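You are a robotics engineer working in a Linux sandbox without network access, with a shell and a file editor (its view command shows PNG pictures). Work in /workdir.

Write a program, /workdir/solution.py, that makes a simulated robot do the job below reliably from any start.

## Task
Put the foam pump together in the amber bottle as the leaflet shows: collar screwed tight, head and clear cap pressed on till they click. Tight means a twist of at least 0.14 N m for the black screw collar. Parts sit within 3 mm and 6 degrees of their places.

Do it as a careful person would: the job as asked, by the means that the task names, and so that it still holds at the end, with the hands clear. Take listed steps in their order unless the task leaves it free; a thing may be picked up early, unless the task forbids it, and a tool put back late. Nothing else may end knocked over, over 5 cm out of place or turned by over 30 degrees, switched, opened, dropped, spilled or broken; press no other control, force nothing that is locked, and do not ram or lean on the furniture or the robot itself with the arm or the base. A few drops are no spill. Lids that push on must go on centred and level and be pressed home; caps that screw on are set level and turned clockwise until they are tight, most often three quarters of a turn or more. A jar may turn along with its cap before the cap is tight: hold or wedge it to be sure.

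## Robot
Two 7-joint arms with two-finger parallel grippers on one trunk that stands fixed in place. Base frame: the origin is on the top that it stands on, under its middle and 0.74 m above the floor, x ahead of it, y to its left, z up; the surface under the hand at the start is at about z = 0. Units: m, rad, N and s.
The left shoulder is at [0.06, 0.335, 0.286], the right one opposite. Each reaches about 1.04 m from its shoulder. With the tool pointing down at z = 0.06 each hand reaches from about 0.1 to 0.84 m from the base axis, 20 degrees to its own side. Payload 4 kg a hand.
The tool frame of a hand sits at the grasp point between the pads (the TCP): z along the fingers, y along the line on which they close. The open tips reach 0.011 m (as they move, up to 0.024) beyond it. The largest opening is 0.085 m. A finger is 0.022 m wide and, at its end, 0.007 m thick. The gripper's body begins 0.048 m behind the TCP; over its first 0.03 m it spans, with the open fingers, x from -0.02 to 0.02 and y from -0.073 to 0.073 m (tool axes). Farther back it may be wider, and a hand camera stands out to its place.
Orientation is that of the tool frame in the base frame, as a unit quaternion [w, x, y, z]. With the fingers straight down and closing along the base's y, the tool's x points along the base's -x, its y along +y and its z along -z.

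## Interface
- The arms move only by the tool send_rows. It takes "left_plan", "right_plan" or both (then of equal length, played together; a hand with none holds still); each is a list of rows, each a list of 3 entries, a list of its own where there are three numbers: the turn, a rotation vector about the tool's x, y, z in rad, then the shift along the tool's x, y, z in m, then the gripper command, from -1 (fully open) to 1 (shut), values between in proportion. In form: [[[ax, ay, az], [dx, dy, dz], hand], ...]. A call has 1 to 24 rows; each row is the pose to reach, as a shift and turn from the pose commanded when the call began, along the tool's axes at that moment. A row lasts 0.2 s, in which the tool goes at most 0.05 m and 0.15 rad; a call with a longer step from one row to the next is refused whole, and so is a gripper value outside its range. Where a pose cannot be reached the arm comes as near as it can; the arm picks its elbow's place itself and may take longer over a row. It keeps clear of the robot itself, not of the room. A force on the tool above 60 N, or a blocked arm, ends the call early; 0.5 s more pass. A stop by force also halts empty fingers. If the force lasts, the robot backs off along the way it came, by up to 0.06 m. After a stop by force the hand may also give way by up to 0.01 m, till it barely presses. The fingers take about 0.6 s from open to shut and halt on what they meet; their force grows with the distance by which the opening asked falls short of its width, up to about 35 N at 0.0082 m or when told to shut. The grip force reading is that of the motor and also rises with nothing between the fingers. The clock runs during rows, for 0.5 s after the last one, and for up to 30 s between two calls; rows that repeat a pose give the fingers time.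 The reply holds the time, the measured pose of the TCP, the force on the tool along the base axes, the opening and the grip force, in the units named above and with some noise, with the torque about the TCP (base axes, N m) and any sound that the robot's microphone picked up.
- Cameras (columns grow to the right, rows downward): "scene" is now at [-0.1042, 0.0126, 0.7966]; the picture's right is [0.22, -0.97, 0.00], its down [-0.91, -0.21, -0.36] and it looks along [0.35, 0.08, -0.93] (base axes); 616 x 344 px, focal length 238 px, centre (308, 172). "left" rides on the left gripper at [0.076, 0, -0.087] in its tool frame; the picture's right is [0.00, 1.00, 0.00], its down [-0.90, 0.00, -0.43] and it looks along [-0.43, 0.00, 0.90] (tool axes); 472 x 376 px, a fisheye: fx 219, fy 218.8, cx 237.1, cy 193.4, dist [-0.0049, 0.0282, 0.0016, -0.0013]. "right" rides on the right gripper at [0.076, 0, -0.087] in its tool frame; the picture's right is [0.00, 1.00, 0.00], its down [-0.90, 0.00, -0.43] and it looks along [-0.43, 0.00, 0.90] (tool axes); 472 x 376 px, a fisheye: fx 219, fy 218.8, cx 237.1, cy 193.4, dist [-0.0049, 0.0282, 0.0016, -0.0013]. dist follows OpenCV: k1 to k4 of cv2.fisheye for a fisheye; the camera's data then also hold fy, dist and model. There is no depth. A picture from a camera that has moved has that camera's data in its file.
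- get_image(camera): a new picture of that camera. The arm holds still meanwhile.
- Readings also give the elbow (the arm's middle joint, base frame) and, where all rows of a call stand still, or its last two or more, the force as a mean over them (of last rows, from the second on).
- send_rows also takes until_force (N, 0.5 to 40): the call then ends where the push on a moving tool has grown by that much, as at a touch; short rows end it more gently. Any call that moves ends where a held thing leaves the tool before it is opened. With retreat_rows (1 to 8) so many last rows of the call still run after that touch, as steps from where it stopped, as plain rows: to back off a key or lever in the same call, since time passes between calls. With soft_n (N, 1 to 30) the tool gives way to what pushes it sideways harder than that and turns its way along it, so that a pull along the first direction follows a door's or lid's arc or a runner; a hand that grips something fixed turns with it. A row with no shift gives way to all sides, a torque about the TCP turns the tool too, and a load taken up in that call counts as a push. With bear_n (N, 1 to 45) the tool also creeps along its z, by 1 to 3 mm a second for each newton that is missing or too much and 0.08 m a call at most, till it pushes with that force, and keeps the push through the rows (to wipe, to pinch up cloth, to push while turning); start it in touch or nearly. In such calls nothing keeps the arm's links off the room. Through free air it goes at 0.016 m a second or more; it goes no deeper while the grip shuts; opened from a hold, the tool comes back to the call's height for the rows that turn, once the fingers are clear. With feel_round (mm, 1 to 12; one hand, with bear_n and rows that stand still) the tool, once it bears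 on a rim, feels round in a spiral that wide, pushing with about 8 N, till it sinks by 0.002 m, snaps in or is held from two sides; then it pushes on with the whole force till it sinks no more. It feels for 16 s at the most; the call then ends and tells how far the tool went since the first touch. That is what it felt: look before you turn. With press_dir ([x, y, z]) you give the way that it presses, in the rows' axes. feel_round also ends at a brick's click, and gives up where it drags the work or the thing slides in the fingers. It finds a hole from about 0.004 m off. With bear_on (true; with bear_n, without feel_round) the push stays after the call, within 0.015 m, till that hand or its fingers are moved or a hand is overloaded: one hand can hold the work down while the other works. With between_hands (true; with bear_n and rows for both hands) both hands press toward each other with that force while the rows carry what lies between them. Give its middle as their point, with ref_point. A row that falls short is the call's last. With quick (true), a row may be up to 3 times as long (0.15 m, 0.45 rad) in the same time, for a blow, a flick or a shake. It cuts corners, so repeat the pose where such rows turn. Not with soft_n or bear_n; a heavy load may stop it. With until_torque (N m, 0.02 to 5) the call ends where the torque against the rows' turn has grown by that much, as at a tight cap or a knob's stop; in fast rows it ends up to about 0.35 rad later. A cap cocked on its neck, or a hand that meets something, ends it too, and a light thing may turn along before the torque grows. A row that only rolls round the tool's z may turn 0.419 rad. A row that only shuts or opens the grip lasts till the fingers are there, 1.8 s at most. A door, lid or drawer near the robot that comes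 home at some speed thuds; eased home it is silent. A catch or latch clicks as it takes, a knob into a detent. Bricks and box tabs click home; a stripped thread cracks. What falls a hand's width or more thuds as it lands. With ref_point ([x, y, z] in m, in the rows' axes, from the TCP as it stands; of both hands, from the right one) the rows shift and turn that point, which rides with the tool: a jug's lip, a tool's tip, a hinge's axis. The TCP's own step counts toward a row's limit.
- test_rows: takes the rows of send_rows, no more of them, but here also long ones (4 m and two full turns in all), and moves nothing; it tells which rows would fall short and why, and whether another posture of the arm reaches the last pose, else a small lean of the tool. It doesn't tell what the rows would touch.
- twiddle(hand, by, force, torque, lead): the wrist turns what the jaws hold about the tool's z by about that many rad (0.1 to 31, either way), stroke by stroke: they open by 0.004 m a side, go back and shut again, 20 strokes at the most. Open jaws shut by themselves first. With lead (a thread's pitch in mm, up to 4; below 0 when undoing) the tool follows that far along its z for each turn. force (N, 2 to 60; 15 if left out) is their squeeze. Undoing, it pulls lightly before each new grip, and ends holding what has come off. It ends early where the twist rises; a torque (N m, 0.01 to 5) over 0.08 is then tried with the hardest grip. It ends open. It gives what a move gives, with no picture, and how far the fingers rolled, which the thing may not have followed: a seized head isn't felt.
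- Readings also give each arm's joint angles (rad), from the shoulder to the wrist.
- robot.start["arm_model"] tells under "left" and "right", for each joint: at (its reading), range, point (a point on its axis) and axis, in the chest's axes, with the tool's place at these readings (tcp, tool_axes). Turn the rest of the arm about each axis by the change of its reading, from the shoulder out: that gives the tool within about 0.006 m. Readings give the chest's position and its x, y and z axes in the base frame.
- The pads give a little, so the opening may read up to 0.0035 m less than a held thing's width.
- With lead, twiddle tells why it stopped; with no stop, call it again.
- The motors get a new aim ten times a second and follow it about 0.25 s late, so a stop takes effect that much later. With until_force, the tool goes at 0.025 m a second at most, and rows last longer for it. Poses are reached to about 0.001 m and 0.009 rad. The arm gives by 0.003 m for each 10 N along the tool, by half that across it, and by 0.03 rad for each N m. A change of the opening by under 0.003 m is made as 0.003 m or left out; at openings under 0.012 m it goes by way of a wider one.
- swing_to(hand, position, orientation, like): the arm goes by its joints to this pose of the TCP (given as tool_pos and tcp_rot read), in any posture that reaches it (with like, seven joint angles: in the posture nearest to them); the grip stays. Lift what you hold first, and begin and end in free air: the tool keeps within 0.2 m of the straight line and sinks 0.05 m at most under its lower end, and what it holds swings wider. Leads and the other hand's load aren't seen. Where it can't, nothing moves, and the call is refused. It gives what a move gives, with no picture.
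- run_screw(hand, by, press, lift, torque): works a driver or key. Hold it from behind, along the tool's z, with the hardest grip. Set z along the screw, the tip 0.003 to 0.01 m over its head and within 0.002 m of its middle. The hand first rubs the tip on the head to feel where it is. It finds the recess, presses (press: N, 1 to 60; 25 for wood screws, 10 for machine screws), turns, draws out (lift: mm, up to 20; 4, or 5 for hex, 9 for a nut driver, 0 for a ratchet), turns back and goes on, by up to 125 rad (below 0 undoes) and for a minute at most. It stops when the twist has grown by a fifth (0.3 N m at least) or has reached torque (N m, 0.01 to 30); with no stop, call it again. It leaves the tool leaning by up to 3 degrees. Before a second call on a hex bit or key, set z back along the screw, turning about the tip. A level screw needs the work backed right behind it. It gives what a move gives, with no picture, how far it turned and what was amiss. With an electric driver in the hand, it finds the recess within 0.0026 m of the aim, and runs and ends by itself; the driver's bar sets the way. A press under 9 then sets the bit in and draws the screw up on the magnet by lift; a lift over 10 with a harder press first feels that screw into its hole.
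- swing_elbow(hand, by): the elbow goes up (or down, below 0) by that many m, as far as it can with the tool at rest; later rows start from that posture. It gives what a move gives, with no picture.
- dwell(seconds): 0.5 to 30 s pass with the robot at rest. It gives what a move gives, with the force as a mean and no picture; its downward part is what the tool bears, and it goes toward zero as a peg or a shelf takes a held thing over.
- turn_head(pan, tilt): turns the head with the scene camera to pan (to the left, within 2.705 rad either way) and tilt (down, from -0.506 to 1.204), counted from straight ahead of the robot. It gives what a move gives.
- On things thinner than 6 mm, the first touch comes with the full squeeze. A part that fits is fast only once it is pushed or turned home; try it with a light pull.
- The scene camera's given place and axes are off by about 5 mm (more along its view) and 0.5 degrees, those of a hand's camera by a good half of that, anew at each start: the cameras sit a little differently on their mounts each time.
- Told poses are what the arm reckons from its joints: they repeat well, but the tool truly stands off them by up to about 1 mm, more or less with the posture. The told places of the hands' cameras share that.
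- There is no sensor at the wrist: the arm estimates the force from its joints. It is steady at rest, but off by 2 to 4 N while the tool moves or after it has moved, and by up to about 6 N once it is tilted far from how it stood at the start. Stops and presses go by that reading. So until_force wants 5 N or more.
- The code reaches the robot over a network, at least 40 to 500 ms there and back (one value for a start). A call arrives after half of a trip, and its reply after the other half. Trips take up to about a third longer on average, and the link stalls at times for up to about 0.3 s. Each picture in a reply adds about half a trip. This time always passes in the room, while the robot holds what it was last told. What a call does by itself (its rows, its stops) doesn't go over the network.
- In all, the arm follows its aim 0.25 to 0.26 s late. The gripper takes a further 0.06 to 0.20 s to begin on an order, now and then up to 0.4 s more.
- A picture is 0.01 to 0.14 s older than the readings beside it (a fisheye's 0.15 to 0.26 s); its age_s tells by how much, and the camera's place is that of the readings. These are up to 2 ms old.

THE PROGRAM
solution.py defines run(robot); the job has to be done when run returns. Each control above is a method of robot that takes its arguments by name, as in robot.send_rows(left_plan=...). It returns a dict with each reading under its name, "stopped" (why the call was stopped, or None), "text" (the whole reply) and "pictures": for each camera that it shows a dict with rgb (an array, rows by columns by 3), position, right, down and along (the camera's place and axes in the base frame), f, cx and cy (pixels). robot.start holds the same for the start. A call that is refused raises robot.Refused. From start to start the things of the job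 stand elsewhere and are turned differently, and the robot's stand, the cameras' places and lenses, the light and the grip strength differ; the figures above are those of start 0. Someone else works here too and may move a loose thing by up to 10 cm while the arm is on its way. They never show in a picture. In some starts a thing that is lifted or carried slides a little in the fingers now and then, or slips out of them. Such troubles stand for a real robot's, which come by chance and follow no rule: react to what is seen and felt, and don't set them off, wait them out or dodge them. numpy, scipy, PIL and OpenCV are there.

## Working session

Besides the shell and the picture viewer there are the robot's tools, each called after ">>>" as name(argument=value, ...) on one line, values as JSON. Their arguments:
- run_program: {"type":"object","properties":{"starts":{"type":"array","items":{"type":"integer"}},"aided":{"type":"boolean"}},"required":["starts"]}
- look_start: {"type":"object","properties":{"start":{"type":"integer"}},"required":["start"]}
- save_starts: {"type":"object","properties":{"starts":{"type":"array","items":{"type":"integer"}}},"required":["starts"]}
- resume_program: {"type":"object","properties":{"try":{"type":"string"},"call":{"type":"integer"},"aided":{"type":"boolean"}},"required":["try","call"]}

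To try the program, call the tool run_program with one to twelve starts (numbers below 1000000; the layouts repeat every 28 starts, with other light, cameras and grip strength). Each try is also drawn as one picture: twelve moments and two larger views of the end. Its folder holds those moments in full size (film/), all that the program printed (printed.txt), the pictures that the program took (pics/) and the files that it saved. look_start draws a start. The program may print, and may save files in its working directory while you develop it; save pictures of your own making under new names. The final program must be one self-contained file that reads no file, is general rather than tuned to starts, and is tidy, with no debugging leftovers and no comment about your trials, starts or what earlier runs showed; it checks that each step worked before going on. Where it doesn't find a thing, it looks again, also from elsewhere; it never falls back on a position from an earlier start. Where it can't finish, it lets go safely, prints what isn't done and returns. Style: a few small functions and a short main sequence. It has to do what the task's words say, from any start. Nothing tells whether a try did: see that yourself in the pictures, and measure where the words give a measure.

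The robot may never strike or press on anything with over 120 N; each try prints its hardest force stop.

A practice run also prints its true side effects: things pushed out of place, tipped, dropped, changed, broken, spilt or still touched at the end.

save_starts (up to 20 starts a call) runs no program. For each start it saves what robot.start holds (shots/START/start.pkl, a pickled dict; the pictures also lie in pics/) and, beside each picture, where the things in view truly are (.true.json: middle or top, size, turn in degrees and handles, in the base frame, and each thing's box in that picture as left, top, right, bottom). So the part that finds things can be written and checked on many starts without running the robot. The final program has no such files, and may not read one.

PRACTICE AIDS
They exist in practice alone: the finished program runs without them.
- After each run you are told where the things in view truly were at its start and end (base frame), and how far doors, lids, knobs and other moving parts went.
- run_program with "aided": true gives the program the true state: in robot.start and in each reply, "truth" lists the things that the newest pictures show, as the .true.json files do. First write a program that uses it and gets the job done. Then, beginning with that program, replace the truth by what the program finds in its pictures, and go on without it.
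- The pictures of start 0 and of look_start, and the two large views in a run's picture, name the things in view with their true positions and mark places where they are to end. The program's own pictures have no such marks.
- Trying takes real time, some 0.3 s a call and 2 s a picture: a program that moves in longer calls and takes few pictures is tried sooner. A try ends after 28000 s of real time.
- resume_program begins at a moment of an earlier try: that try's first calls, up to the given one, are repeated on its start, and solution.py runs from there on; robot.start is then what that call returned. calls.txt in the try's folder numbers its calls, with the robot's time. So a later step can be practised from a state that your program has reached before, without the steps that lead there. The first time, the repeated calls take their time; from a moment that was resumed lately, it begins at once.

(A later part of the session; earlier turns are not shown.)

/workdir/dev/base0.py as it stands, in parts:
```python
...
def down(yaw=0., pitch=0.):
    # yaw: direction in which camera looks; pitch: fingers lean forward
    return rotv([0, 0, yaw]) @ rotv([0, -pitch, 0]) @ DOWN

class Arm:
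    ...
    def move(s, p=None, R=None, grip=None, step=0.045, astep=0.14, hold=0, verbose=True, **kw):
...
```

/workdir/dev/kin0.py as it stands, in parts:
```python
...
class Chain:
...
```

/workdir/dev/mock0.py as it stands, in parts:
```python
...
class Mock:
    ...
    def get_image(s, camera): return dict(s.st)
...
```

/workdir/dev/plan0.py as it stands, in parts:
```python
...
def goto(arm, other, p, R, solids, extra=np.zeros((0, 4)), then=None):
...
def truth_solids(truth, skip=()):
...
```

```bash
cd /workdir; cat dev/base0.py dev/kin0.py dev/util0.py dev/plan0.py
```

```text
import numpy as np, cv2, json, pickle
from scipy.spatial.transform import Rotation as Rot

def quat_R(q):
    return Rot.from_quat([q[1], q[2], q[3], q[0]]).as_matrix()
def R_quat(R):
    x, y, z, w = Rot.from_matrix(R).as_quat()
    return [w, x, y, z]
def rotv(v): return Rot.from_rotvec(v).as_matrix()
def unit(v):
    v = np.asarray(v, float); return v / np.linalg.norm(v)
DOWN = np.diag([-1., 1, -1])
def down(yaw=0., pitch=0.):
    # yaw: direction in which camera looks; pitch: fingers lean forward
    return rotv([0, 0, yaw]) @ rotv([0, -pitch, 0]) @ DOWN

class Arm:
    def __init__(s, robot, side):
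        s.r = robot; s.side = side; s.grip = -1.
        s.take(robot.start, True)
    def take(s, rep, reset=False):
        s.rep = rep
        s.p = np.array(rep[s.side + '_tool_pos']); s.R = quat_R(rep[s.side + '_tcp_rot'])
        s.F = np.array(rep[s.side + '_contact_force']); s.T = np.array(rep[s.side + '_wrist_torque'])
        s.w = rep[s.side + '_grip_width']; s.q = np.array(rep[s.side + '_joint angles'])
        if reset: s.cp, s.cR = s.p.copy(), s.R.copy()
    def rows(s, poses, grip):
        return [[Rot.from_matrix(s.cR.T @ R).as_rotvec().tolist(), (s.cR.T @ (p - s.cp)).tolist(), float(grip)] for p, R in poses]
    def move(s, p=None, R=None, grip=None, step=0.045, astep=0.14, hold=0, verbose=True, **kw):
        p = s.cp if p is None else np.asarray(p, float); R = s.cR if R is None else R
        if grip is not None: s.grip = grip
        rv = Rot.from_matrix(s.cR.T @ R).as_rotvec()
        n = max(1, int(np.ceil(max(np.linalg.norm(p - s.cp) / step, np.linalg.norm(rv) / astep))))
        poses = [(s.cp + (p - s.cp) * k / n, s.cR @ rotv(rv * k / n)) for k in range(1, n + 1)] + [(p, R)] * hold
        for i in range(0, len(poses), 24):
            ch = poses[i:i + 24]
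            rep = s.r.send_rows(**{s.side + '_plan': s.rows(ch, s.grip)}, **kw)
            s.cp, s.cR = ch[-1][0].copy(), ch[-1][1].copy()
            s.take(rep, rep['stopped'] is not None)
            if verbose: print(s.side, 'move', np.round(p, 4), '->', s.p, 'F', s.F, 'T', s.T, 'w', s.w, 'q', s.q, 't', rep['t'], rep['stopped'], list(rep.get('pictures', {}) or {}))
            if rep['stopped']: break
        return rep
    def pic(s):
        return s.r.get_image(camera=s.side)['pictures'][s.side]

def cross_mat(a):
    return np.array([[0, -a[2], a[1]], [a[2], 0, -a[0]], [-a[1], a[0], 0]])
def turns(axis, angles):
    K = cross_mat(axis); a = np.asarray(angles, float)[..., None, None]
    return np.eye(3) + np.sin(a) * K + (1 - np.cos(a)) * (K @ K)

class Chain:
    def __init__(s, start, side):
        m = start['arm_model'][side]
        R, t = np.eye(3), np.array(start['chest position'], float)
        s.points, s.axes = [], []
        for point, axis, at in zip(np.array(m['point']), np.array(m['axis']), m['at']):
            s.points.append(R @ point + t); s.axes.append(unit(R @ axis))
            back = turns(unit(axis), -at)
            t, R = t + R @ (point - back @ point), R @ back
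        s.tcp = R @ m['tcp'] + t
        s.tool = Rot.from_matrix(R @ np.array(m['tool_axes']).T).as_matrix()
        s.lo, s.hi = np.array(m['range']).T
    def forward(s, q):
        q = np.atleast_2d(q)
        R = np.tile(np.eye(3), (len(q), 1, 1)); t = np.zeros((len(q), 3))
        P, A = [], []
        for i in range(7):
            P.append(R @ s.points[i] + t); A.append(R @ s.axes[i])
            R = R @ turns(s.axes[i], q[:, i]); t = P[-1] - R @ s.points[i]
        return R @ s.tcp + t, R @ s.tool, np.stack(P, 1), np.stack(A, 1)
    def follow(s, q, p, R, steps=4):
        q = np.atleast_2d(q).copy()
        for k in range(steps + 1):
            tp, tR, P, A = s.forward(q)
            e = np.hstack([p - tp, 0.3 * Rot.from_matrix(R @ tR.transpose(0, 2, 1)).as_rotvec()])
            if k == steps: break
            J = np.concatenate([np.cross(A, tp[:, None] - P), 0.3 * A], 2)
            dq = (J @ np.linalg.solve(J.transpose(0, 2, 1) @ J + 1e-5 * np.eye(6), e[..., None]))[..., 0]
            q += np.clip(dq, -0.4, 0.4)
        return q, np.linalg.norm(e, axis=1)
    def postures(s, p, R, swivels=np.linspace(-1.5, 1.5, 13)):
        sh = s.points[1]; l1 = s.points[3][2] - sh[2]; l2 = s.points[5][2] - s.points[3][2]; l3 = s.tcp[2] - s.points[5][2]
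        w = p - l3 * R[:, 2] - sh; d = np.linalg.norm(w)
        c = (d * d - l1 * l1 - l2 * l2) / (2 * l1 * l2)
        if not -0.86 < c < 0.995: return np.zeros((0, 7))
        bend = np.arccos(c); u = w / d
        side = unit(np.cross([0, 0, 1], u))
        lean = np.arctan2(l2 * np.sin(bend), l1 + l2 * c)
        y = turns(u, swivels) @ side
        z = np.cos(lean) * u + np.sin(lean) * np.cross(u, y)
        upper = np.stack([np.cross(y, z), y, z], 2)
        fore = upper @ turns([0, 1, 0], bend)
        a = Rot.from_matrix(upper).as_euler('ZYZ'); b = Rot.from_matrix(fore.transpose(0, 2, 1) @ R @ s.tool.T).as_euler('ZYZ')
        flip = lambda e: e * [1, -1, 1] + [np.pi, 0, np.pi]
        q = np.vstack([np.hstack([i, np.full((len(a), 1), bend), j]) for i in (a, flip(a)) for j in (b, flip(b))])
        q = q * np.sign(np.sum(s.axes, 1))
        q, e = s.follow(q, p, R)
        q = (q + np.pi) % (2 * np.pi) - np.pi
        return q[(e < 5e-4) & (q > s.lo + 0.03).all(1) & (q < s.hi - 0.03).all(1)]

CAM_P = np.array([0.076, 0, -0.087]); CAM_R = np.array([[0, 1, 0], [-0.9026, 0, -0.4305], [-0.4305, 0, 0.9026]]).T
def look_pose(cam, target, roll=0.):
    a = unit(np.subtract(target, cam)); r = unit(np.cross(a, [0, 0, 1.])); d = np.cross(a, r)
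    C = np.stack([r, d, a], 1) @ rotv([0, 0, roll])
    R = Rot.from_matrix(C @ CAM_R.T).as_matrix()
    return np.asarray(cam) - R @ CAM_P, R
def swing(arm, p, R, sw=np.linspace(-1.2, 1.2, 13)):
    if not hasattr(arm, 'chain'): arm.chain = Chain(arm.r.start, arm.side)
    qs = arm.chain.postures(np.asarray(p, float), R, sw)
    if not len(qs): print('no IK', p); return False
    q = qs[np.argmin(((qs - arm.q) ** 2).sum(1))]
    try:
        rep = arm.r.swing_to(hand=arm.side, position=list(map(float, p)), orientation=R_quat(R), like=q.tolist())
    except arm.r.Refused as e:
        print('refused', e, np.round(q, 2)); return False
    arm.take(rep, True)
    print('swing', arm.side, np.round(p, 4), '->', arm.p, 'q', np.round(q, 2), arm.q, rep['t'], rep['stopped'])
    return True
def look(arm, cam, target, rolls=(0, np.pi, np.pi / 2, -np.pi / 2)):
    for r in rolls:
        if swing(arm, *look_pose(cam, target, r)): return arm.pic()

UP = np.array([0., 0, 1])
def frame(axis, hint=(1., 0, 0)):
    z = unit(axis); y = np.cross(z, hint)
    y = unit(y if np.linalg.norm(y) > 1e-3 else np.cross(z, [0, 1., 0]))
    return np.stack([np.cross(y, z), y, z], 1)
def rod(a, b, r):
    a, b = np.asarray(a, float), np.asarray(b, float)
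    return (a + b) / 2, frame(b - a), np.array([r, np.inf, np.linalg.norm(b - a) / 2])
def block(centre, R, size):
    return np.asarray(centre, float), R, np.asarray(size, float) / 2
def gaps(balls, solids):
    out = np.full(balls.shape[:-1], 1.0)
    for centre, R, half in solids:
        d = np.abs((balls[..., :3] - centre) @ R)
        if np.isinf(half[1]): d[..., 0] = np.hypot(d[..., 0], d[..., 1])
        d -= half
        out = np.minimum(out, np.linalg.norm(np.maximum(d, 0), axis=-1) + np.minimum(d.max(-1), 0))
    return out - balls[..., 3]
def tip_reach(w):
    return np.sqrt(0.057 ** 2 - (w / 2 - 0.005) ** 2) - 0.0325
def hand_balls(w):
    t, h, k = tip_reach(w), w / 2, w / 0.085
    root, knuckle = np.array([h + 0.021, t - 0.052]), np.array([0.051 + 0.012 * k, -0.068 - 0.02 * k])
    finger = [(x, h + 0.0035, t - 0.0035, 0.0035) for x in (-0.008, 0, 0.008)]
    finger += [(x, h + 0.007, t - z, 0.007) for x in (-0.005, 0.005) for z in (0.012, 0.022, 0.032)]
    finger += [(x, h + 0.012, t - 0.045, 0.012) for x in (-0.006, 0.006)]
    finger += [(x, *(root + s * (knuckle - root)), 0.013) for x in (-0.007, 0.007) for s in (0, 0.5, 1)]
    finger += [(0, 0.017, -0.08, 0.031), (0.058, 0.026, -0.158, 0.027)]
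    body = [(0, 0, -z, 0.041) for z in (0.12, 0.16, 0.2)] + [(0.082, 0, -0.103, 0.022), (-0.042, 0, -0.107, 0.025)]
    return np.vstack([finger, np.array(finger) * [1, -1, 1, 1], body])
def placed(balls, p, R):
    xyz = balls[:, :3] @ np.swapaxes(R, -1, -2) + p[..., None, :]
    return np.concatenate([xyz, np.broadcast_to(balls[:, 3:], xyz.shape[:-1] + (1,))], -1)
def link_balls(p, P):
    links = [(P[:, 1], P[:, 3], np.linspace(0, 1, 7), 0.06), (P[:, 3], P[:, 5], np.linspace(0.17, 1, 6), 0.052), (P[:, 5], p, (0.12, 0.24), 0.046)]
    return np.stack([np.column_stack([a + s * (b - a), np.full(len(a), r)]) for a, b, steps, r in links for s in steps], 1)
def apart(a, b):
    return (np.linalg.norm(a[..., :, None, :3] - b[..., None, :, :3], axis=-1) - a[..., :, None, 3] - b[..., None, :, 3]).min((-1, -2))
TABLE = [block([0, 0, -0.5], np.eye(3), [4, 4, 1])]
TRUNK = [rod([0, 0, 0], [0, 0, 0.09], 0.052), block([-0.02, 0, 0.095], np.eye(3), [0.19, 0.058, 0.03]), rod([-0.02, 0, 0.1], [-0.16, 0, 0.85], 0.028)] + [rod([0.06, y, 0], [0.06, y, 0.24], 0.05) for y in (-0.33, 0.33)]

def clearance(arm, q, solids, hand, other):
    p, R, P, _ = arm.chain.forward(q)
    links, hands = link_balls(p, P), placed(hand, p, R)
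    far = np.concatenate([links[:, 7:], hands], 1)
    room = np.minimum(gaps(links, solids + TABLE).min(1) - 0.015, gaps(hands, solids + TABLE).min(1))
    body = np.min([gaps(far, TRUNK).min(1), gaps(links[:, :7], TRUNK[:3]).min(1), apart(far[:, 4:], links[:, :3]), apart(np.concatenate([links, hands[:, hand[:, 3] > 0.01]], 1), other)], 0)
    limits = np.minimum(q - arm.chain.lo, arm.chain.hi - q).min(-1)
    return np.where(limits > 0.02, np.minimum(room, body - 0.005), -1)
def arm_balls(arm):
    p, R, P, _ = arm.chain.forward(arm.q)
    hand = hand_balls(arm.w)
    return np.vstack([link_balls(p, P)[0], placed(hand, p, R)[0]])
def joint_line(a, b, step=0.06):
    return np.linspace(a, b, 2 + int(np.abs(b - a).max() / step))
def route(a, b, check, rng=np.random.default_rng(0)):
    need = min(0.02, check(np.array([a, b])).min() - 0.002)
    free = lambda u, v: check(joint_line(u, v, 0.3)).min() >= need and check(joint_line(u, v)).min() >= need
    if free(a, b): return [b]
    for spread in (0.2, 0.4, 0.6, 0.9):
        vias = a + rng.random((150, 1)) * (b - a) + spread * rng.standard_normal((150, 7))
        vias = vias[check(vias) > 0.04]
        for v in vias[np.argsort(np.linalg.norm(vias - a, axis=1) + np.linalg.norm(vias - b, axis=1))][:40]:
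            if free(a, v) and free(v, b): return [v, b]
def swing_q(arm, q):
    line = arm.chain.forward(np.linspace(arm.q, q, 15))[0]
    if np.linalg.norm(line - np.linspace(line[0], line[-1], 15), axis=1).max() > 0.12 or line[:, 2].min() < min(line[0, 2], line[-1, 2]) - 0.03:
        swing_q(arm, (arm.q + q) / 2); return swing_q(arm, q)
    p, R, _, _ = arm.chain.forward(q)
    rep = arm.r.swing_to(hand=arm.side, position=p[0].tolist(), orientation=R_quat(R[0]), like=q.tolist())
    arm.take(rep, True)
    if not rep['stopped']: arm.cp, arm.cR = p[0], R[0]
    print('swing', arm.side, np.round(p[0], 4), '->', arm.p, 'dq', np.abs(q - arm.q).max().round(2), arm.q, rep['t'], rep['stopped'])
def goto(arm, other, p, R, solids, extra=np.zeros((0, 4)), then=None):
    hand = np.vstack([hand_balls(arm.w), extra]); ob = arm_balls(other)
    check = lambda q: clearance(arm, q, solids, hand, ob)
    qs = arm.chain.postures(np.asarray(p, float), R, np.linspace(-1.8, 1.8, 19))
    if not len(qs): raise RuntimeError('no IK')
    c = check(qs)
    lim = np.minimum(qs - arm.chain.lo, arm.chain.hi - qs).min(-1)
    cost = np.linalg.norm((qs - arm.q) * [1, 1.3, 1, 1, 0.8, 1, 0.25], axis=1) + 40 * np.maximum(0, 0.04 - c) + 10 * np.maximum(0, 0.3 - lim)
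    for i in np.argsort(cost)[:10]:
        if c[i] < 0.002: continue
        path = route(arm.q, qs[i], check)
        if path:
            for q in path: swing_q(arm, q)
            arm.move(p, R, verbose=False)
            return
    raise RuntimeError('no route %s' % c.max())
def truth_solids(truth, skip=()):
    out = []
    for t in truth:
        c = np.array(t['centre']); Rz = rotv([0, 0, np.radians(t['yaw'])])
        if t['name'] in skip: continue
        if t['name'] == 'leaflet':
            Rl = Rz @ rotv([np.radians(-27), 0, 0])
            out.append(block(np.array([c[0], c[1], 0]) + Rz @ [0, -0.0965, 0] + Rl @ [0, 0.06, 0.149], Rl, [0.42, 0.12, 0.3]))
        elif t['name'] == 'pump drying board':
            out.append(block([c[0], c[1], 0.0045], Rz, [0.28, 0.15, 0.009]))
            b = np.array([c[0], c[1], 0]) + Rz @ [0.105, 0.04, 0]
            out.append(rod(b, b + [0, 0, 0.093], 0.018))
            out.append(block(c + Rz @ [0, 0.58 + 0.5, 0], Rz, [4, 1, 4]))
            out.append(block(c + Rz @ [0, 0.36 + 0.5, 0.97], Rz, [4, 1, 0.7]))
        else:
            r = t['size'][0] / 2 if t['tilt'] < 30 else t['size'][2] / 2
            out.append(rod([c[0], c[1], 0], [c[0], c[1], t['foot_top_z'][1]], r))
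    return out
```

```bash
cd /workdir; cat dev/exp1.py dev/exp2.py dev/cam.py dev/mont.py dev/mock0.py
```

```text
def G(w): return 1 - 2 * w / 0.085
def run(robot):
    L = Arm(robot, 'left'); A = Arm(robot, 'right')
    for a in (L, A): a.chain = Chain(robot.start, a.side)
    T = {t['name']: t for t in robot.start['truth']}
    sol = truth_solids(T.values())
    b = np.array(T['amber bottle']['centre']); b[2] = 0
    Rl = down(np.radians(-100), np.pi / 2) @ rotv([0, 0, np.pi])
    goto(L, A, b + [0, 0, 0.075] - 0.05 * Rl[:, 2] + [0, 0, 0.1], Rl, sol)
    L.move(b + [0, 0, 0.075] - 0.05 * Rl[:, 2], Rl)
    L.move(b + [0, 0, 0.075], Rl, hold=1)
    R = down(np.radians(80))
    def fine(p, R=None):
        A.move(p, R, hold=1, verbose=False)
        e = np.array(p) - A.p; e[2] = 0
        A.move(A.cp + e, hold=1); A.cp = A.cp - e
    def pick(name, w, ztip, R=R, openw=None, sq=0.002):
        c = np.array(T[name]['centre'])
        A.move(grip=G(openw or w + 0.016), hold=2, verbose=False)
        A.move([A.cp[0], A.cp[1], 0.28], verbose=False)
        A.move([c[0], c[1], 0.28], R, verbose=False)
        z = ztip + tip_reach(w)
        fine([c[0], c[1], z + 0.05]); A.pic()
        A.move([c[0], c[1], z], step=0.02, hold=1)
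        A.move(grip=G(max(0, w - sq)), hold=3); A.pic()
        A.move([c[0], c[1], z + 0.02], step=0.01, verbose=False)
        A.move([c[0], c[1], 0.29], verbose=False); A.pic()
        return z
    def tell(tag):
        rep = robot.get_image(camera='left')
        print(tag, [(t['name'], t['centre'], t['yaw'], t['tilt']) for t in rep['truth'] if np.hypot(*(np.array(t['centre'][:2]) - b[:2])) < 0.04])
    def put(name, zs, zend, w, R=R):
        A.move(b + [0, 0, 0.29], R, verbose=False)
        for z in zs:
            fine(b + [0, 0, z]); tell(name + ' held')
        A.pic()
        rep = A.move(b + [0, 0, zend], step=0.004, until_force=6); print(rep['text'][:rep['text'].find('t: ')], [l for l in rep['text'].split('\n') if 'sound' in l or 'heard' in l]); tell('down')
        A.move(grip=G(w + 0.006), hold=3)
        A.move(A.cp + [0, 0, 0.05], step=0.02, verbose=False); tell('released'); A.pic()
    goto(A, L, [0.16, 0.0, 0.25], down(np.radians(85)), sol)
    z = pick('neck seal', 0.04, 0.0235, down(np.radians(85)))
    put('seal', [z + 0.10], z + 0.113 - 0.0235 + 0.0005, 0.04)
    z = pick('pump barrel', 0.029, 0.1235, openw=0.05)
    put('barrel', [0.27, 0.23, 0.19, 0.17], z - 0.012, 0.029)
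    z = pick('pump spring', 0.010, 0.047, down(np.radians(85)))
    put('spring', [0.2, 0.18], z + 0.082, 0.010)
    L.move(b + [0, 0, 0.095], Rl, hold=1); tell('up')
    z = pick('teal piston', 0.014, 0.047)
    put('piston', [0.21, 0.195], z + 0.085, 0.014)
    z = pick('black screw collar', 0.048, 0.016, sq=0.003)
    L.move(b + [0, 0, 0.105] - 0.02 * Rl[:, 2], Rl, hold=1)
    A.move(b + [0, 0, 0.29], R, verbose=False)
    fine(b + [0, 0, 0.2]); tell('collar'); A.pic()
    L.move(b + [0, 0, 0.065], Rl, hold=1)
    rep = A.move(b + [0, 0, 0.1], step=0.004, until_force=6); tell('collar down')

def G(w): return 1 - 2 * w / 0.085
def run(robot):
    L = Arm(robot, 'left'); A = Arm(robot, 'right')
    for a in (L, A): a.chain = Chain(robot.start, a.side)
    T = {t['name']: t for t in robot.start['truth']}
    sol = truth_solids(T.values())
    def seal():
        rep = robot.get_image(camera='right')
        t = [t for t in rep['truth'] if t['name'] == 'neck seal'][0]
        print('   seal', t['centre'], t['size'], t['tilt'], 'w', A.w, 'gf', A.rep['right_grasp_force'], 'tcp', A.p)
        return np.array(t['centre'])
    A.move(grip=G(0.05), hold=2)
    goto(A, L, [0.112, 0.015, 0.12], down(np.radians(180)), sol)
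    for tip, w in [(0.0235, 0.038), (0.0235, 0.037), (0.0235, 0.036), (0.0235, 0.035), (0.021, 0.038), (0.021, 0.037), (0.021, 0.036), (0.025, 0.038), (0.025, 0.037), (0.025, 0.036)]:
        c = seal(); z = tip + 0.0225
        print('TEST', tip, w)
        A.move([c[0], c[1], z], hold=1, step=0.02, verbose=False)
        A.move(grip=G(w), hold=3, verbose=False); seal()
        A.move([c[0], c[1], z + 0.02], step=0.005, verbose=False); seal()
        A.move([c[0], c[1], z + 0.15], verbose=False); 
        A.move([c[0], c[1], z + 0.02], verbose=False); seal()
        A.move([c[0], c[1], z], step=0.005, verbose=False)
        A.move(grip=G(0.05), hold=3, verbose=False)
        A.move([c[0], c[1], z + 0.02], verbose=False)
import numpy as np, cv2, json
class Cam:
    def __init__(s, d, rgb=None):
        s.d=d; s.p=np.array(d['position'],float); R=np.array([d['right'],d['down'],d['along']],float)
        u,_,v=np.linalg.svd(R); s.R=u@v
        s.f=np.array([d['f'],d.get('fy',d['f'])]); s.c=np.array([d['cx'],d['cy']]); s.k=d.get('dist'); s.rgb=rgb
    def proj(s,P):
        X=(np.asarray(P,float)-s.p)@s.R.T
        if s.k is None: return X[...,:2]/X[...,2:]*s.f+s.c
        r=np.linalg.norm(X[...,:2],axis=-1)+1e-12; th=np.arctan2(r,X[...,2]); t2=th*th; k=s.k
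        td=th*(1+t2*(k[0]+t2*(k[1]+t2*(k[2]+t2*k[3]))))
        return X[...,:2]*(td/r)[...,None]*s.f+s.c
    def ray(s,uv):
        x=(np.asarray(uv,float)-s.c)/s.f
        if s.k is None: d=np.concatenate([x,np.ones_like(x[...,:1])],-1)
        else:
            td=np.linalg.norm(x,axis=-1)+1e-12; th=td.copy(); k=s.k
            for _ in range(8):
                t2=th*th; th=td/(1+t2*(k[0]+t2*(k[1]+t2*(k[2]+t2*k[3]))))
            d=np.concatenate([x*(np.sin(th)/td)[...,None],np.cos(th)[...,None]],-1)
        d=d@s.R; return d/np.linalg.norm(d,axis=-1,keepdims=True)
    def hit(s,uv,z=0):
        d=s.ray(uv); return s.p+d*((z-s.p[2])/d[...,2])[...,None]
def load(path):
    path=path.replace('.png','')
    return Cam(json.load(open(path+'.json')), cv2.imread(path+'.png')[:,:,::-1].copy())
def tri(cams,uvs):
    A=np.zeros((3,3));b=np.zeros(3)
    for c,uv in zip(cams,uvs):
        d=c.ray(uv);M=np.eye(3)-np.outer(d,d);A+=M;b+=M@c.p
    return np.linalg.solve(A,b)
def rect(c,o,eu,ev,ur,vr,res,grid=0.01,gamma=1,lab=2):
    """image on the plane o+u*eu+v*ev, v upward"""
    us=np.arange(ur[0],ur[1],res); vs=np.arange(vr[1],vr[0],-res)
    P=np.asarray(o)+us[None,:,None]*np.asarray(eu)+vs[:,None,None]*np.asarray(ev)
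    uv=c.proj(P).astype(np.float32)
    im=cv2.remap(c.rgb[:,:,::-1],uv[...,0],uv[...,1],cv2.INTER_CUBIC)
    im=(255*(im/255.)**gamma).astype(np.uint8)
    if grid:
        ov=im.copy()
        for k in range(int(np.ceil(ur[0]/grid)),int(ur[1]/grid)+1):
            x=int(round((k*grid-ur[0])/res)); cv2.line(ov,(x,0),(x,len(vs)),(0,255,0) if k%lab==0 else (0,140,0),1)
            if k%lab==0: cv2.putText(im,'%g'%round(k*grid*1000),(x+1,11),0,0.38,(0,0,255),1); cv2.putText(ov,'%g'%round(k*grid*1000),(x+1,11),0,0.38,(0,0,255),1)
        for k in range(int(np.ceil(vr[0]/grid)),int(vr[1]/grid)+1):
            y=int(round((vr[1]-k*grid)/res)); cv2.line(ov,(0,y),(len(us),y),(0,255,0) if k%lab==0 else (0,140,0),1)
            if k%lab==0: cv2.putText(im,'%g'%round(k*grid*1000),(1,y-1),0,0.38,(0,0,255),1); cv2.putText(ov,'%g'%round(k*grid*1000),(1,y-1),0,0.38,(0,0,255),1)
        im=cv2.addWeighted(im,0.7,ov,0.3,0)
    return im
def side(path, axis_xy, zr, res=0.00015, half=0.035, gamma=0.7, grid=0.005):
    c=load(path); o=np.array([axis_xy[0],axis_xy[1],0.]); d=o-c.p; d[2]=0; d/=np.linalg.norm(d)
    return rect(c,o,np.cross(d,[0,0,1.]),[0,0,1],(-half,half),zr,res,grid=grid,gamma=gamma)
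import sys, cv2, numpy as np, argparse
ap=argparse.ArgumentParser(); ap.add_argument('out'); ap.add_argument('files',nargs='+'); ap.add_argument('-c',type=int,default=3); ap.add_argument('-s',type=float,default=1); ap.add_argument('-r',action='store_true'); ap.add_argument('--crop',type=int,nargs=4); ap.add_argument('-g',type=float,default=1)
a=ap.parse_args()
ims=[]
for f in a.files:
    im=cv2.imread(f)
    if a.crop: im=im[a.crop[1]:a.crop[3],a.crop[0]:a.crop[2]]
    if a.r: im=im[::-1,::-1].copy()
    if a.g!=1: im=(255*(im/255.)**a.g).astype(np.uint8)
    im=cv2.resize(im,None,fx=a.s,fy=a.s,interpolation=cv2.INTER_CUBIC if a.s>1 else cv2.INTER_AREA)
    p=f.split('/'); lab=p[-1].replace('.png','')
    if len(p)>2: lab=p[-3][-12:]+' '+lab
    cv2.putText(im,lab,(3,12),0,0.42,(0,255,255),1)
    ims.append(im)
h=max(i.shape[0] for i in ims); w=max(i.shape[1] for i in ims)
rows=(len(ims)+a.c-1)//a.c
M=np.zeros((rows*h,a.c*w,3),np.uint8)
for k,im in enumerate(ims):
    y,x=k//a.c*h,k%a.c*w; M[y:y+im.shape[0],x:x+im.shape[1]]=im
cv2.imwrite(a.out,M)
import sys, pickle, json, runpy, numpy as np
G = runpy.run_path('solution.py')
class Mock:
    class Refused(Exception): pass
    def __init__(s, n):
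        s.start = pickle.load(open(f'shots/{n}/start.pkl', 'rb'))
        tr = {}
        for c in ('scene','left','right'):
            for t in json.load(open(f'shots/{n}/pics/000_{c}.true.json'))['things']: tr[t['name']] = t
        s.start['truth'] = list(tr.values())
        s.ch = {a: G['Chain'](s.start, a) for a in ('left', 'right')}
        s.st = dict(s.start)
    def setq(s, a, q):
        p, R, _, _ = s.ch[a].forward(q)
        s.st[a + '_joint angles'] = list(np.round(q,3)); s.st[a + '_tool_pos'] = list(np.round(p[0],4)); s.st[a + '_tcp_rot'] = G['R_quat'](R[0])
    def send_rows(s, **kw):
        for a in ('left', 'right'):
            if a + '_plan' not in kw: continue
            q = np.array(s.st[a + '_joint angles']); p, R, _, _ = s.ch[a].forward(q)
            for rv, d, g in kw[a + '_plan']:
                qq, e = s.ch[a].follow(q, p[0] + R[0] @ d, R[0] @ G['rotv'](rv)); q = qq[0]
                if e[0] > 1e-3 or (q < s.ch[a].lo).any() or (q > s.ch[a].hi).any(): print('MOCK: limit', a, np.round(q, 2), e)
            s.setq(a, q); s.st[a + '_grip_width'] = 0.085 * (1 - g) / 2
        return dict(s.st)
    def swing_to(s, hand, position, orientation, like):
        s.setq(hand, np.array(like)); return dict(s.st)
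    def get_image(s, camera): return dict(s.st)
    def __getattr__(s, n): return lambda **kw: dict(s.st)
G['run'](Mock(int(sys.argv[1])))
```

View /workdir/start0/pics/000_scene.png

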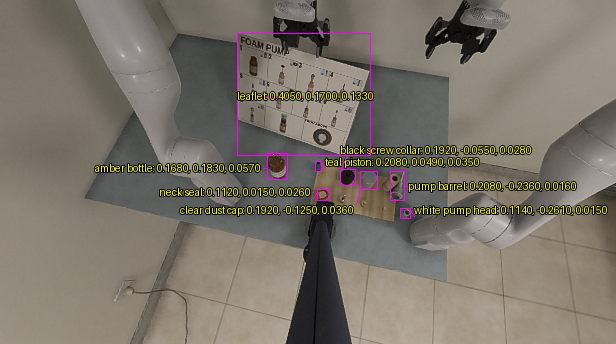

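```bash
cd /workdir; ls shots/24 shots/24/pics runs/009_start24 runs/009_start24/pics; cat shots/24/pics/000_scene.true.json | head -c 3500; echo; tail -40 runs/009_start24/printed.txt | cut -c1-260
```

```text
runs/009_start24:
calls.txt
film
film.png
pics
printed.txt
solution.py

runs/009_start24/pics:
000_left.json
000_left.png
000_right.json
000_right.png
000_scene.json
000_scene.png
017_right.json
017_right.png
021_right.json
021_right.png
024_right.json
024_right.png
029_left.json
029_left.png
030_right.json
030_right.png
032_left.json
032_left.png
036_left.json
036_left.png
037_right.json
037_right.png
044_right.json
044_right.png
048_right.json
048_right.png
051_right.json
051_right.png
056_left.json
056_left.png
059_left.json
059_left.png
062_left.json
062_left.png
066_left.json
066_left.png
067_right.json
067_right.png
069_left.json
069_left.png
073_left.json
073_left.png
074_right.json
074_right.png
081_right.json
081_right.png
085_right.json
085_right.png
088_right.json
088_right.png
093_left.json
093_left.png
096_left.json
096_left.png
097_right.json
097_right.png
100_left.json
100_left.png
103_left.json
103_left.png
104_right.json
104_right.png
106_left.json
106_left.png
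113_right.json
113_right.png
117_right.json
117_right.png
121_right.json
121_right.png
125_left.json
125_left.png
129_left.json
129_left.png
130_right.json
130_right.png
132_left.json
132_left.png
135_left.json
135_left.png
136_right.json
136_right.png
143_right.json
143_right.png
147_right.json
147_right.png
150_right.json
150_right.png
156_left.json
156_left.png
157_right.json
157_right.png
161_left.json
161_left.png

shots/24:
pics
start.pkl

shots/24/pics:
000_left.json
000_left.png
000_left.true.json
000_right.json
000_right.png
000_right.true.json
000_scene.json
000_scene.png
000_scene.true.json
{"time_s": 0.0, "things": [{"name": "amber bottle", "centre": [0.199, 0.166, 0.057], "size": [0.056, 0.056, 0.113], "yaw": -102.0, "tilt": 0, "foot_top_z": [0.0, 0.113], "box": [229, 168, 251, 190]}, {"name": "neck seal", "centre": [0.112, 0.015, 0.026], "size": [0.04, 0.04, 0.009], "yaw": -90.0, "tilt": 0, "foot_top_z": [0.021, 0.03], "box": [280, 188, 291, 198]}, {"name": "pump barrel", "centre": [0.192, -0.195, 0.072], "size": [0.039, 0.039, 0.118], "yaw": -90.0, "tilt": 0, "foot_top_z": [0.013, 0.131], "box": [330, 145, 341, 157]}, {"name": "pump spring", "centre": [0.112, -0.055, 0.035], "size": [0.01, 0.01, 0.052], "yaw": -90.0, "tilt": 0, "foot_top_z": [0.009, 0.061]}, {"name": "teal piston", "centre": [0.172, 0.005, 0.035], "size": [0.022, 0.022, 0.052], "yaw": -25.0, "tilt": 0, "foot_top_z": [0.009, 0.061], "box": [282, 173, 288, 182]}, {"name": "yellow gauze insert", "centre": [0.112, -0.125, 0.031], "size": [0.009, 0.009, 0.02], "yaw": -90.0, "tilt": 0, "foot_top_z": [0.021, 0.041]}, {"name": "black screw collar", "centre": [0.192, -0.055, 0.028], "size": [0.048, 0.048, 0.037], "yaw": -90.0, "tilt": 0, "foot_top_z": [0.009, 0.046], "box": [292, 163, 305, 176]}, {"name":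 "white pump head", "centre": [0.032, -0.241, 0.011], "size": [0.024, 0.031, 0.03], "yaw": -141.0, "tilt": 90, "foot_top_z": [-0.007, 0.028], "box": [351, 192, 360, 202]}, {"name": "clear dust cap", "centre": [0.192, -0.125, 0.036], "size": [0.047, 0.047, 0.053], "yaw": -90.0, "tilt": 0, "foot_top_z": [0.009, 0.062], "box": [310, 156, 322, 172]}, {"name": "leaflet", "centre": [0.414, 0.129, 0.133], "size": [0.42, 0.193, 0.265], "yaw": -81.0, "tilt": 0, "foot_top_z": [0.0, 0.265], "box": [151, 60, 299, 172]}, {"name": "pump drying board", "centre": [0.152, -0.09, 0.047], "size": [0.28, 0.15, 0.093], "yaw": -90.0, "tilt": 0, "foot_top_z": [0.0, 0.093], "box": [271, 153, 349, 205]}]}
right move [0.199  0.166  0.1352] -> [0.1993 0.1675 0.1397] F [ 0.8 -1.4  2.7] T [0.18 0.13 0.12] w 0.0276 q [ 0.726  0.958 -1.15   1.48   0.894  1.286  2.567] t 60.0 stopped in row 9 (right hand): the force on the tool changed by as much as was asked; the com
 []
down [('amber bottle', [0.199, 0.166, 0.057], -102.0, 0), ('pump barrel', [0.199, 0.167, 0.066], -89.0, 0)]
right move [0.1993 0.1675 0.1397] -> [0.1992 0.1666 0.1399] F [ 0.8 -1.3  2. ] T [0.19 0.15 0.12] w 0.0356 q [ 0.724  0.956 -1.15   1.484  0.894  1.285  2.566] t 61.7 None []
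released [('amber bottle', [0.199, 0.166, 0.057], -102.0, 0), ('pump barrel', [0.199, 0.166, 0.066], -89.0, 0)]
right move [ 0.1128 -0.0536  0.1215] -> [ 0.113  -0.0545  0.1219] F [ 0.9 -2.7  3.1] T [0.39 0.15 0.04] w 0.0264 q [ 0.469  0.616 -1.285  2.272  0.822  0.862  2.321] t 70.1 None []
right move [ 0.112  -0.055   0.0715] -> [ 0.1128 -0.0548  0.0723] F [-0.6 -1.6  3.2] T [ 0.21 -0.1  -0.01] w 0.0264 q [ 0.614  0.696 -1.089  2.337  1.023  0.731  2.152] t 71.5 None []
right move [ 0.112  -0.055   0.0715] -> [ 0.1128 -0.0549  0.0721] F [-0.7 -1.5  3.3] T [ 0.2  -0.1  -0.01] w 0.0096 q [ 0.616  0.696 -1.089  2.337  1.025  0.731  2.152] t 73.3 None []
right move [0.198  0.1657 0.2   ] -> [0.1988 0.1664 0.1996] F [ 0.7 -0.5  3.9] T [0.11 0.1  0.07] w 0.0096 q [ 0.726  0.869 -1.169  1.398  0.798  1.384  2.642] t 80.3 None []
spring held [('amber bottle', [0.199, 0.166, 0.057], -102.0, 0), ('pump barrel', [0.199, 0.166, 0.066], -89.0, 0), ('pump spring', [0.199, 0.166, 0.163], -94.0, 1)]
right move [0.1996 0.1663 0.18  ] -> [0.1997 0.1664 0.1802] F [ 0.6 -2.1  1.6] T [ 0.27  0.1  -0.01] w 0.0096 q [ 0.728  0.892 -1.152  1.424  0.815  1.347  2.628] t 82.3 None []
spring held [('amber bottle', [0.199, 0.166, 0.057], -102.0, 0), ('pump barrel', [0.199, 0.166, 0.066], -89.0, 0), ('pump spring', [0.2, 0.166, 0.143], -94.0, 1)]
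right move [0.199  0.166  0.1535] -> [0.1993 0.1661 0.1533] F [ 0.6 -0.4  2.2] T [0.14 0.14 0.02] w 0.0096 q [ 0.731  0.922 -1.127  1.464  0.843  1.292  2.604] t 84.4 None []
 []
down [('amber bottle', [0.199, 0.166, 0.057], -102.0, 0), ('pump barrel', [0.199, 0.166, 0.066], -89.0, 0), ('pump spring', [0.199, 0.166, 0.117], -94.0, 1)]
right move [0.199  0.166  0.1535] -> [0.1993 0.1661 0.1533] F [ 0.5 -0.4  2.2] T [0.14 0.14 0.03] w 0.0164 q [ 0.731  0.922 -1.127  1.464  0.843  1.292  2.604] t 86.1 None []
released [('amber bottle', [0.199, 0.166, 0.057], -102.0, 0), ('pump barrel', [0.199, 0.166, 0.066], -89.0, 0), ('pump spring', [0.199, 0.166, 0.089], -79.0, 0)]
left move [0.199 0.166 0.095] -> [0.1988 0.166  0.0951] F [ 0.4 -0.1  0.6] T [ 0.13 -0.11 -0.19] w 0.0852 q [-1.236  1.63  -0.63   2.318 -0.152  0.684  2.625] t 88.4 None []
up [('amber bottle', [0.199, 0.166, 0.057], -102.0, 0), ('pump barrel', [0.199, 0.166, 0.066], -89.0, 0), ('pump spring', [0.199, 0.166, 0.089], -79.0, 0)]
right move [0.1721 0.005  0.1215] -> [0.1722 0.0052 0.1219] F [-1.6 -3.1  1. ] T [ 0.45 -0.26  0.01] w 0.0304 q [ 0.45   0.731 -1.206  2.056  0.848  0.979  2.428] t 95.0 None []
right move [0.172  0.005  0.0715] -> [0.1716 0.0055 0.0718] F [0.2 1.1 1.7] T [-0.19  0.08  0.11] w 0.0304 q [ 0.532  0.808 -1.08   2.11   0.988  0.867  2.32 ] t 96.4 None []
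right move [0.172  0.005  0.0715] -> [0.1725 0.0055 0.0718] F [0.6 0.2 1.8] T [0.03 0.19 0.04] w 0.014 q [ 0.531  0.808 -1.08   2.11   0.988  0.866  2.32 ] t 98.0 None []
right move [0.1988 0.1661 0.21  ] -> [0.1991 0.1659 0.2097] F [-0.4 -1.2  2.8] T [0.2  0.03 0.07] w 0.014 q [ 0.728  0.857 -1.169  1.377  0.78   1.407  2.655] t 104.5 None []
piston held [('amber bottle', [0.199, 0.166, 0.057], -102.0, 0), ('pump barrel', [0.199, 0.166, 0.066], -89.0, 0), ('teal piston', [0.199, 0.166, 0.173], -25.0, 1)]
right move [0.1987 0.1658 0.195 ] -> [0.1992 0.1663 0.195 ] F [ 1.8 -0.1  1.7] T [0.   0.22 0.11] w 0.014 q [ 0.73   0.873 -1.157  1.401  0.794  1.375  2.642] t 106.5 None []
piston held [('amber bottle', [0.199, 0.166, 0.057], -102.0, 0), ('pump barrel', [0.199, 0.166, 0.066], -89.0, 0), ('teal piston', [0.199, 0.166, 0.158], -25.0, 1)]
right move [0.199  0.166  0.1565] -> [0.1993 0.1669 0.1672] F [ 1.8 -1.9  2.7] T [0.28 0.34 0.05] w 0.014 q [ 0.731  0.902 -1.133  1.443  0.822  1.318  2.62 ] t 109.2 stopped in row 10 (right hand): the force on the tool changed by as much as was asked; the co
 []
down [('amber bottle', [0.199, 0.166, 0.057], -102.0, 0), ('pump barrel', [0.199, 0.166, 0.066], -89.0, 0), ('pump spring', [0.199, 0.166, 0.089], -79.0, 1), ('teal piston', [0.199, 0.166, 0.131], -25.0, 1)]
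right move [0.1993 0.1669 0.1672] -> [0.1992 0.1669 0.1671] F [ 1.7 -2.   1.4] T [0.28 0.33 0.04] w 0.02 q [ 0.731  0.902 -1.133  1.443  0.822  1.318  2.62 ] t 110.8 None []
released [('amber bottle', [0.199, 0.166, 0.057], -102.0, 0), ('pump barrel', [0.199, 0.166, 0.066], -89.0, 0), ('pump spring', [0.199, 0.166, 0.089], -79.0, 0), ('teal piston', [0.199, 0.166, 0.131], -25.0, 0)]
right move [ 0.1938 -0.0544  0.0872] -> [ 0.1934 -0.055   0.0872] F [-0.3  1.2  4. ] T [-0.17 -0.04  0.05] w 0.0644 q [ 0.316  0.742 -1.182  2.243  0.981  0.852  2.375] t 119.3 None []
right move [ 0.192  -0.055   0.0372] -> [ 0.1931 -0.0557  0.0374] F [-0.5 -0.7  5.1] T [ 0.19 -0.04  0.03] w 0.0644 q [ 0.424  0.827 -1.016  2.29   1.183  0.744  2.213] t 120.7 None []
right move [ 0.192  -0.055   0.0372] -> [ 0.1932 -0.0557  0.0376] F [-0.5 -0.6  5.1] T [ 0.17 -0.06  0.03] w 0.0468 q [ 0.424  0.827 -1.016  2.29   1.183  0.744  2.213] t 122.3 None []
left move [0.2025 0.1857 0.105 ] -> [0.202  0.1854 0.1053] F [ 0.  -2.4  0.5] T [ 0.01 -0.18  0.  ] w 0.0852 q [-1.269  1.571 -0.639  2.3   -0.15   0.768  2.606] t 126.2 None []
right move [0.1977 0.1653 0.2   ] -> [0.1991 0.1659 0.1999] F [ 1.9 -0.8  2. ] T [0.21 0.33 0.  ] w 0.0468 q [ 0.73   0.866 -1.162  1.395  0.792  1.388  2.635] t 131.4 None []
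collar [('amber bottle', [0.199, 0.166, 0.057], -102.0, 0), ('pump barrel', [0.199, 0.166, 0.066], -89.0, 0), ('teal piston', [0.199, 0.166, 0.131], -25.0, 0), ('black screw collar', [0.199, 0.166, 0.19], -89.0, 0)]
left move [0.199 0.166 0.065] -> [0.1986 0.1655 0.0649] F [-0.3 -0.8  1. ] T [ 0.1  -0.08 -0.05] w 0.0852 q [-1.236  1.696 -0.59   2.255 -0.105  0.695  2.635] t 132.6 None []
right move [0.199 0.166 0.1  ] -> [0.1991 0.1657 0.1355] F [-0.8 -0.9  4.2] T [ 0.14 -0.09  0.13] w 0.0468 q [ 0.738  0.937 -1.103  1.489  0.862  1.253  2.58 ] t 136.7 stopped in row 18 (right hand): the force on the tool changed by as much as was asked; the c
collar down [('amber bottle', [0.199, 0.166, 0.057], -102.0, 0), ('pump barrel', [0.199, 0.166, 0.066], -89.0, 0), ('teal piston', [0.199, 0.166, 0.131], -25.0, 0), ('black screw collar', [0.199, 0.166, 0.126], -89.0, 0)]
```

```bash
cd /workdir; cat runs/011_start24/printed.txt | cut -c1-200 | head -30; ls runs/007_start24/pics runs/006_start24/pics | head -80; grep -n "seal\|right move" runs/007_start24/printed.txt | head -20 | cut -c1-250
```

```text
right move [ 0.4199 -0.1882  0.3376] -> [ 0.4199 -0.1882  0.3376] F [0.  0.1 0. ] T [-0.01  0.01  0.  ] w 0.0504 q [-0.374  0.323 -1.018  1.534  0.276  1.436  2.484] t 1.3 None []
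swing right [0.112 0.015 0.12 ] -> [0.1126 0.0151 0.1201] dq 0.03 [ 0.663  0.665 -1.11   2.07   0.78   0.909 -2.218] 15.7 None
   seal [0.112, 0.015, 0.026] [0.04, 0.04, 0.009] 0 w 0.0504 gf 0.1 tcp [0.1126 0.015  0.1201]
TEST 0.0235 0.038
   seal [0.112, 0.014, 0.026] [0.04, 0.04, 0.009] 0 w 0.0384 gf 0.1 tcp [0.1114 0.0145 0.046 ]
   seal [0.113, 0.014, 0.026] [0.04, 0.04, 0.009] 0 w 0.0384 gf 0.1 tcp [0.1122 0.0148 0.0659]
   seal [0.113, 0.014, 0.026] [0.04, 0.04, 0.009] 0 w 0.0384 gf 0.1 tcp [0.1111 0.0151 0.0656]
   seal [0.108, -0.003, 0.036] [0.04, 0.04, 0.009] 100 w 0.0504 gf 0.0 tcp [0.1118 0.0149 0.066 ]
TEST 0.0235 0.037
   seal [0.099, -0.011, 0.028] [0.04, 0.04, 0.009] 108 w 0.0368 gf 1.4 tcp [ 0.1071 -0.002   0.0484]
   seal [0.099, -0.012, 0.029] [0.04, 0.04, 0.009] 108 w 0.0364 gf 0.0 tcp [ 0.1079 -0.0033  0.0662]
   seal [0.099, -0.03, 0.014] [0.04, 0.04, 0.009] 180 w 0.0364 gf 0.1 tcp [ 0.1076 -0.0035  0.0663]
   seal [0.099, -0.03, 0.014] [0.04, 0.04, 0.009] 180 w 0.0504 gf 0.0 tcp [ 0.1078 -0.003   0.0659]
TEST 0.0235 0.036
   seal [0.099, -0.032, 0.013] [0.04, 0.04, 0.009] 180 w 0.036 gf 1.3 tcp [ 0.0988 -0.0304  0.0495]
   seal [0.099, -0.032, 0.014] [0.04, 0.04, 0.009] 180 w 0.0356 gf 0.1 tcp [ 0.0991 -0.0299  0.0661]
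   seal [0.099, -0.032, 0.014] [0.04, 0.04, 0.009] 180 w 0.0356 gf 0.0 tcp [ 0.0984 -0.03    0.0656]
   seal [0.1, -0.037, 0.014] [0.04, 0.04, 0.009] 180 w 0.05 gf 0.0 tcp [ 0.0988 -0.0302  0.066 ]
TEST 0.0235 0.035
   seal [0.103, -0.029, 0.013] [0.04, 0.04, 0.009] 180 w 0.036 gf 2.2 tcp [ 0.1002 -0.0376  0.0491]
   seal [0.103, -0.029, 0.014] [0.04, 0.04, 0.009] 180 w 0.0352 gf 0.0 tcp [ 0.0999 -0.0368  0.0656]
   seal [0.103, -0.029, 0.014] [0.04, 0.04, 0.009] 180 w 0.0352 gf 0.7 tcp [ 0.1007 -0.0359  0.0834]
   seal [0.103, -0.029, 0.014] [0.04, 0.04, 0.009] 180 w 0.05 gf 0.0 tcp [ 0.1006 -0.0375  0.0653]
TEST 0.021 0.038
   seal [0.104, -0.028, 0.013] [0.04, 0.04, 0.009] 180 w 0.0396 gf 6.4 tcp [ 0.1013 -0.0335  0.0486]
   seal [0.106, -0.024, 0.014] [0.04, 0.04, 0.009] 180 w 0.038 gf 0.1 tcp [ 0.1033 -0.0296  0.0628]
   seal [0.106, -0.024, 0.014] [0.04, 0.04, 0.009] 180 w 0.0412 gf 0.3 tcp [ 0.1039 -0.028   0.0829]
   seal [0.106, -0.024, 0.014] [0.04, 0.04, 0.009] 180 w 0.05 gf 0.1 tcp [ 0.1027 -0.0285  0.0627]
TEST 0.021 0.037
   seal [0.107, -0.024, 0.013] [0.04, 0.04, 0.009] 180 w 0.0384 gf 7.1 tcp [ 0.1049 -0.0271  0.0484]
runs/006_start24/pics:
000_left.json
000_left.png
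000_right.json
000_right.png
000_scene.json
000_scene.png

runs/007_start24/pics:
000_left.json
000_left.png
000_right.json
000_right.png
000_scene.json
000_scene.png
009_left.json
009_left.png
011_left.json
011_left.png
013_left.json
013_left.png
017_right.json
017_right.png
019_right.json
019_right.png
021_right.json
021_right.png
028_right.json
028_right.png
030_right.json
030_right.png
032_right.json
032_right.png
035_right.json
035_right.png
040_left.json
040_left.png
042_left.json
042_left.png
044_left.json
044_left.png
045_right.json
045_right.png
1:['amber bottle', 'neck seal', 'pump barrel', 'pump spring', 'teal piston', 'yellow gauze insert', 'black screw collar', 'white pump head', 'clear dust cap', 'leaflet', 'pump drying board']
10:right move [0.199 0.166 0.16 ] -> [0.1997 0.1659 0.1597] F [ 1.  -1.6  3.8] T [ 0.27  0.22 -0.01] w 0.0852 q [ 0.702  0.969 -1.236  1.459  0.918  1.36   2.728] t 18.6 None []
11:right move [0.199 0.116 0.16 ] -> [0.1992 0.116  0.1601] F [ 1.9 -2.1  2.9] T [0.35 0.38 0.13] w 0.0852 q [ 0.588  0.918 -1.288  1.634  0.909  1.307  2.677] t 19.9 None []
12:right move [0.199 0.166 0.25 ] -> [0.1988 0.1658 0.2507] F [-0.9  0.1  1.7] T [-0.04 -0.09 -0.06] w 0.0852 q [ 0.714  0.871 -1.302  1.295  0.826  1.552  2.81 ] t 21.1 None []
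13:right move [0.199 0.166 0.25 ] -> [0.1988 0.1658 0.2504] F [-1.   0.3  2.4] T [-0.03 -0.1  -0.07] w 0.0552 q [ 0.714  0.871 -1.302  1.297  0.826  1.55   2.81 ] t 22.6 None []
15:right move [0.112  0.015  0.0455] -> [0.1115 0.0144 0.0455] F [-1.  -1.9  2.4] T [ 0.4  -0.1   0.03] w 0.0552 q [ 0.672  0.977 -1.19   2.143  1.192  0.977 -2.576] t 40.5 None []
16:right move [0.112  0.015  0.0455] -> [0.1114 0.0144 0.0455] F [-1.  -1.8  2.4] T [ 0.4  -0.12  0.04] w 0.0388 q [ 0.672  0.976 -1.192  2.143  1.192  0.977 -2.576] t 42.3 None []
17:right move [0.112 0.015 0.25 ] -> [0.1119 0.0145 0.25  ] F [0.1 1.1 1.6] T [-0.1   0.21 -0.08] w 0.0384 q [ 0.44   0.703 -1.625  1.85   0.717  1.393 -2.231] t 43.9 None []
19:right move [0.199 0.166 0.19 ] -> [0.1997 0.1658 0.1894] F [ 0.3 -1.2  3.4] T [ 0.2  -0.01  0.12] w 0.0384 q [ 0.677  1.038 -1.433  1.412  1.021  1.531  2.67 ] t 60.9 None []
20:right move [0.199 0.166 0.17 ] -> [0.1988 0.1661 0.1702] F [ 1.  -0.1  4. ] T [0.08 0.05 0.03] w 0.0384 q [ 0.679  1.059 -1.412  1.442  1.04   1.494  2.655] t 62.0 None []
21:right move [0.199 0.166 0.15 ] -> [0.199  0.1657 0.15  ] F [ 0.  -0.1  1.8] T [-0.03  0.11  0.  ] w 0.0384 q [ 0.677  1.082 -1.391  1.471  1.063  1.457  2.639] t 63.0 None []
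```

```bash
cd /workdir; cat > dev/exp2.py <<'EOF'

def G(w): return 1 - 2 * w / 0.085
def run(robot):
    L = Arm(robot, 'left'); A = Arm(robot, 'right')
    for a in (L, A): a.chain = Chain(robot.start, a.side)
    T = {t['name']: t for t in robot.start['truth']}
    sol = truth_solids(T.values())
    def seal():
        rep = robot.get_image(camera='right')
        t = [t for t in rep['truth'] if t['name'] == 'neck seal'][0]
        print('   seal', t['centre'], t['size'], t['tilt'], 'w', A.w, 'gf', A.rep['right_grasp_force'], 'tcp', A.p)
        return np.array(t['centre'])
    def fine(p, R=None):
        A.move(p, R, hold=1, verbose=False, step=0.02)
        e = np.array(p) - A.p; e[2] = 0
        A.move(A.cp + e, hold=1, verbose=False); A.cp = A.cp - e
    A.move(grip=G(0.05), hold=2)
    goto(A, L, [0.112, 0.015, 0.12], down(np.radians(180)), sol)
    c = np.array([0.112, 0.015, 0.0255])
    for tip, w in [(0.0235, 0.037), (0.0235, 0.036), (0.0235, 0.035), (0.021, 0.038), (0.021, 0.037), (0.021, 0.036), (0.021, 0.035), (0.018, 0.038), (0.018, 0.037), (0.018, 0.036)]:
        z = tip + 0.0225
        print('TEST', tip, w)
        fine([c[0], c[1], z]); 
        A.move(grip=G(w), hold=3, verbose=False); seal()
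        A.move([c[0], c[1], z + 0.015], step=0.005, verbose=False); s = seal()
        if s[2] > 0.035:
            A.move([c[0], c[1], z + 0.15], verbose=False)
            A.move([c[0], c[1], z + 0.015], verbose=False); seal()
            A.move([c[0], c[1], z + 0.001], step=0.005, verbose=False)
        A.move(grip=G(0.05), hold=3, verbose=False); s = seal()
        if abs(s[2] - 0.026) > 0.002: return
EOF
cat dev/base0.py dev/kin0.py dev/util0.py dev/plan0.py dev/exp2.py > solution.py
```

```text
(no output)
```

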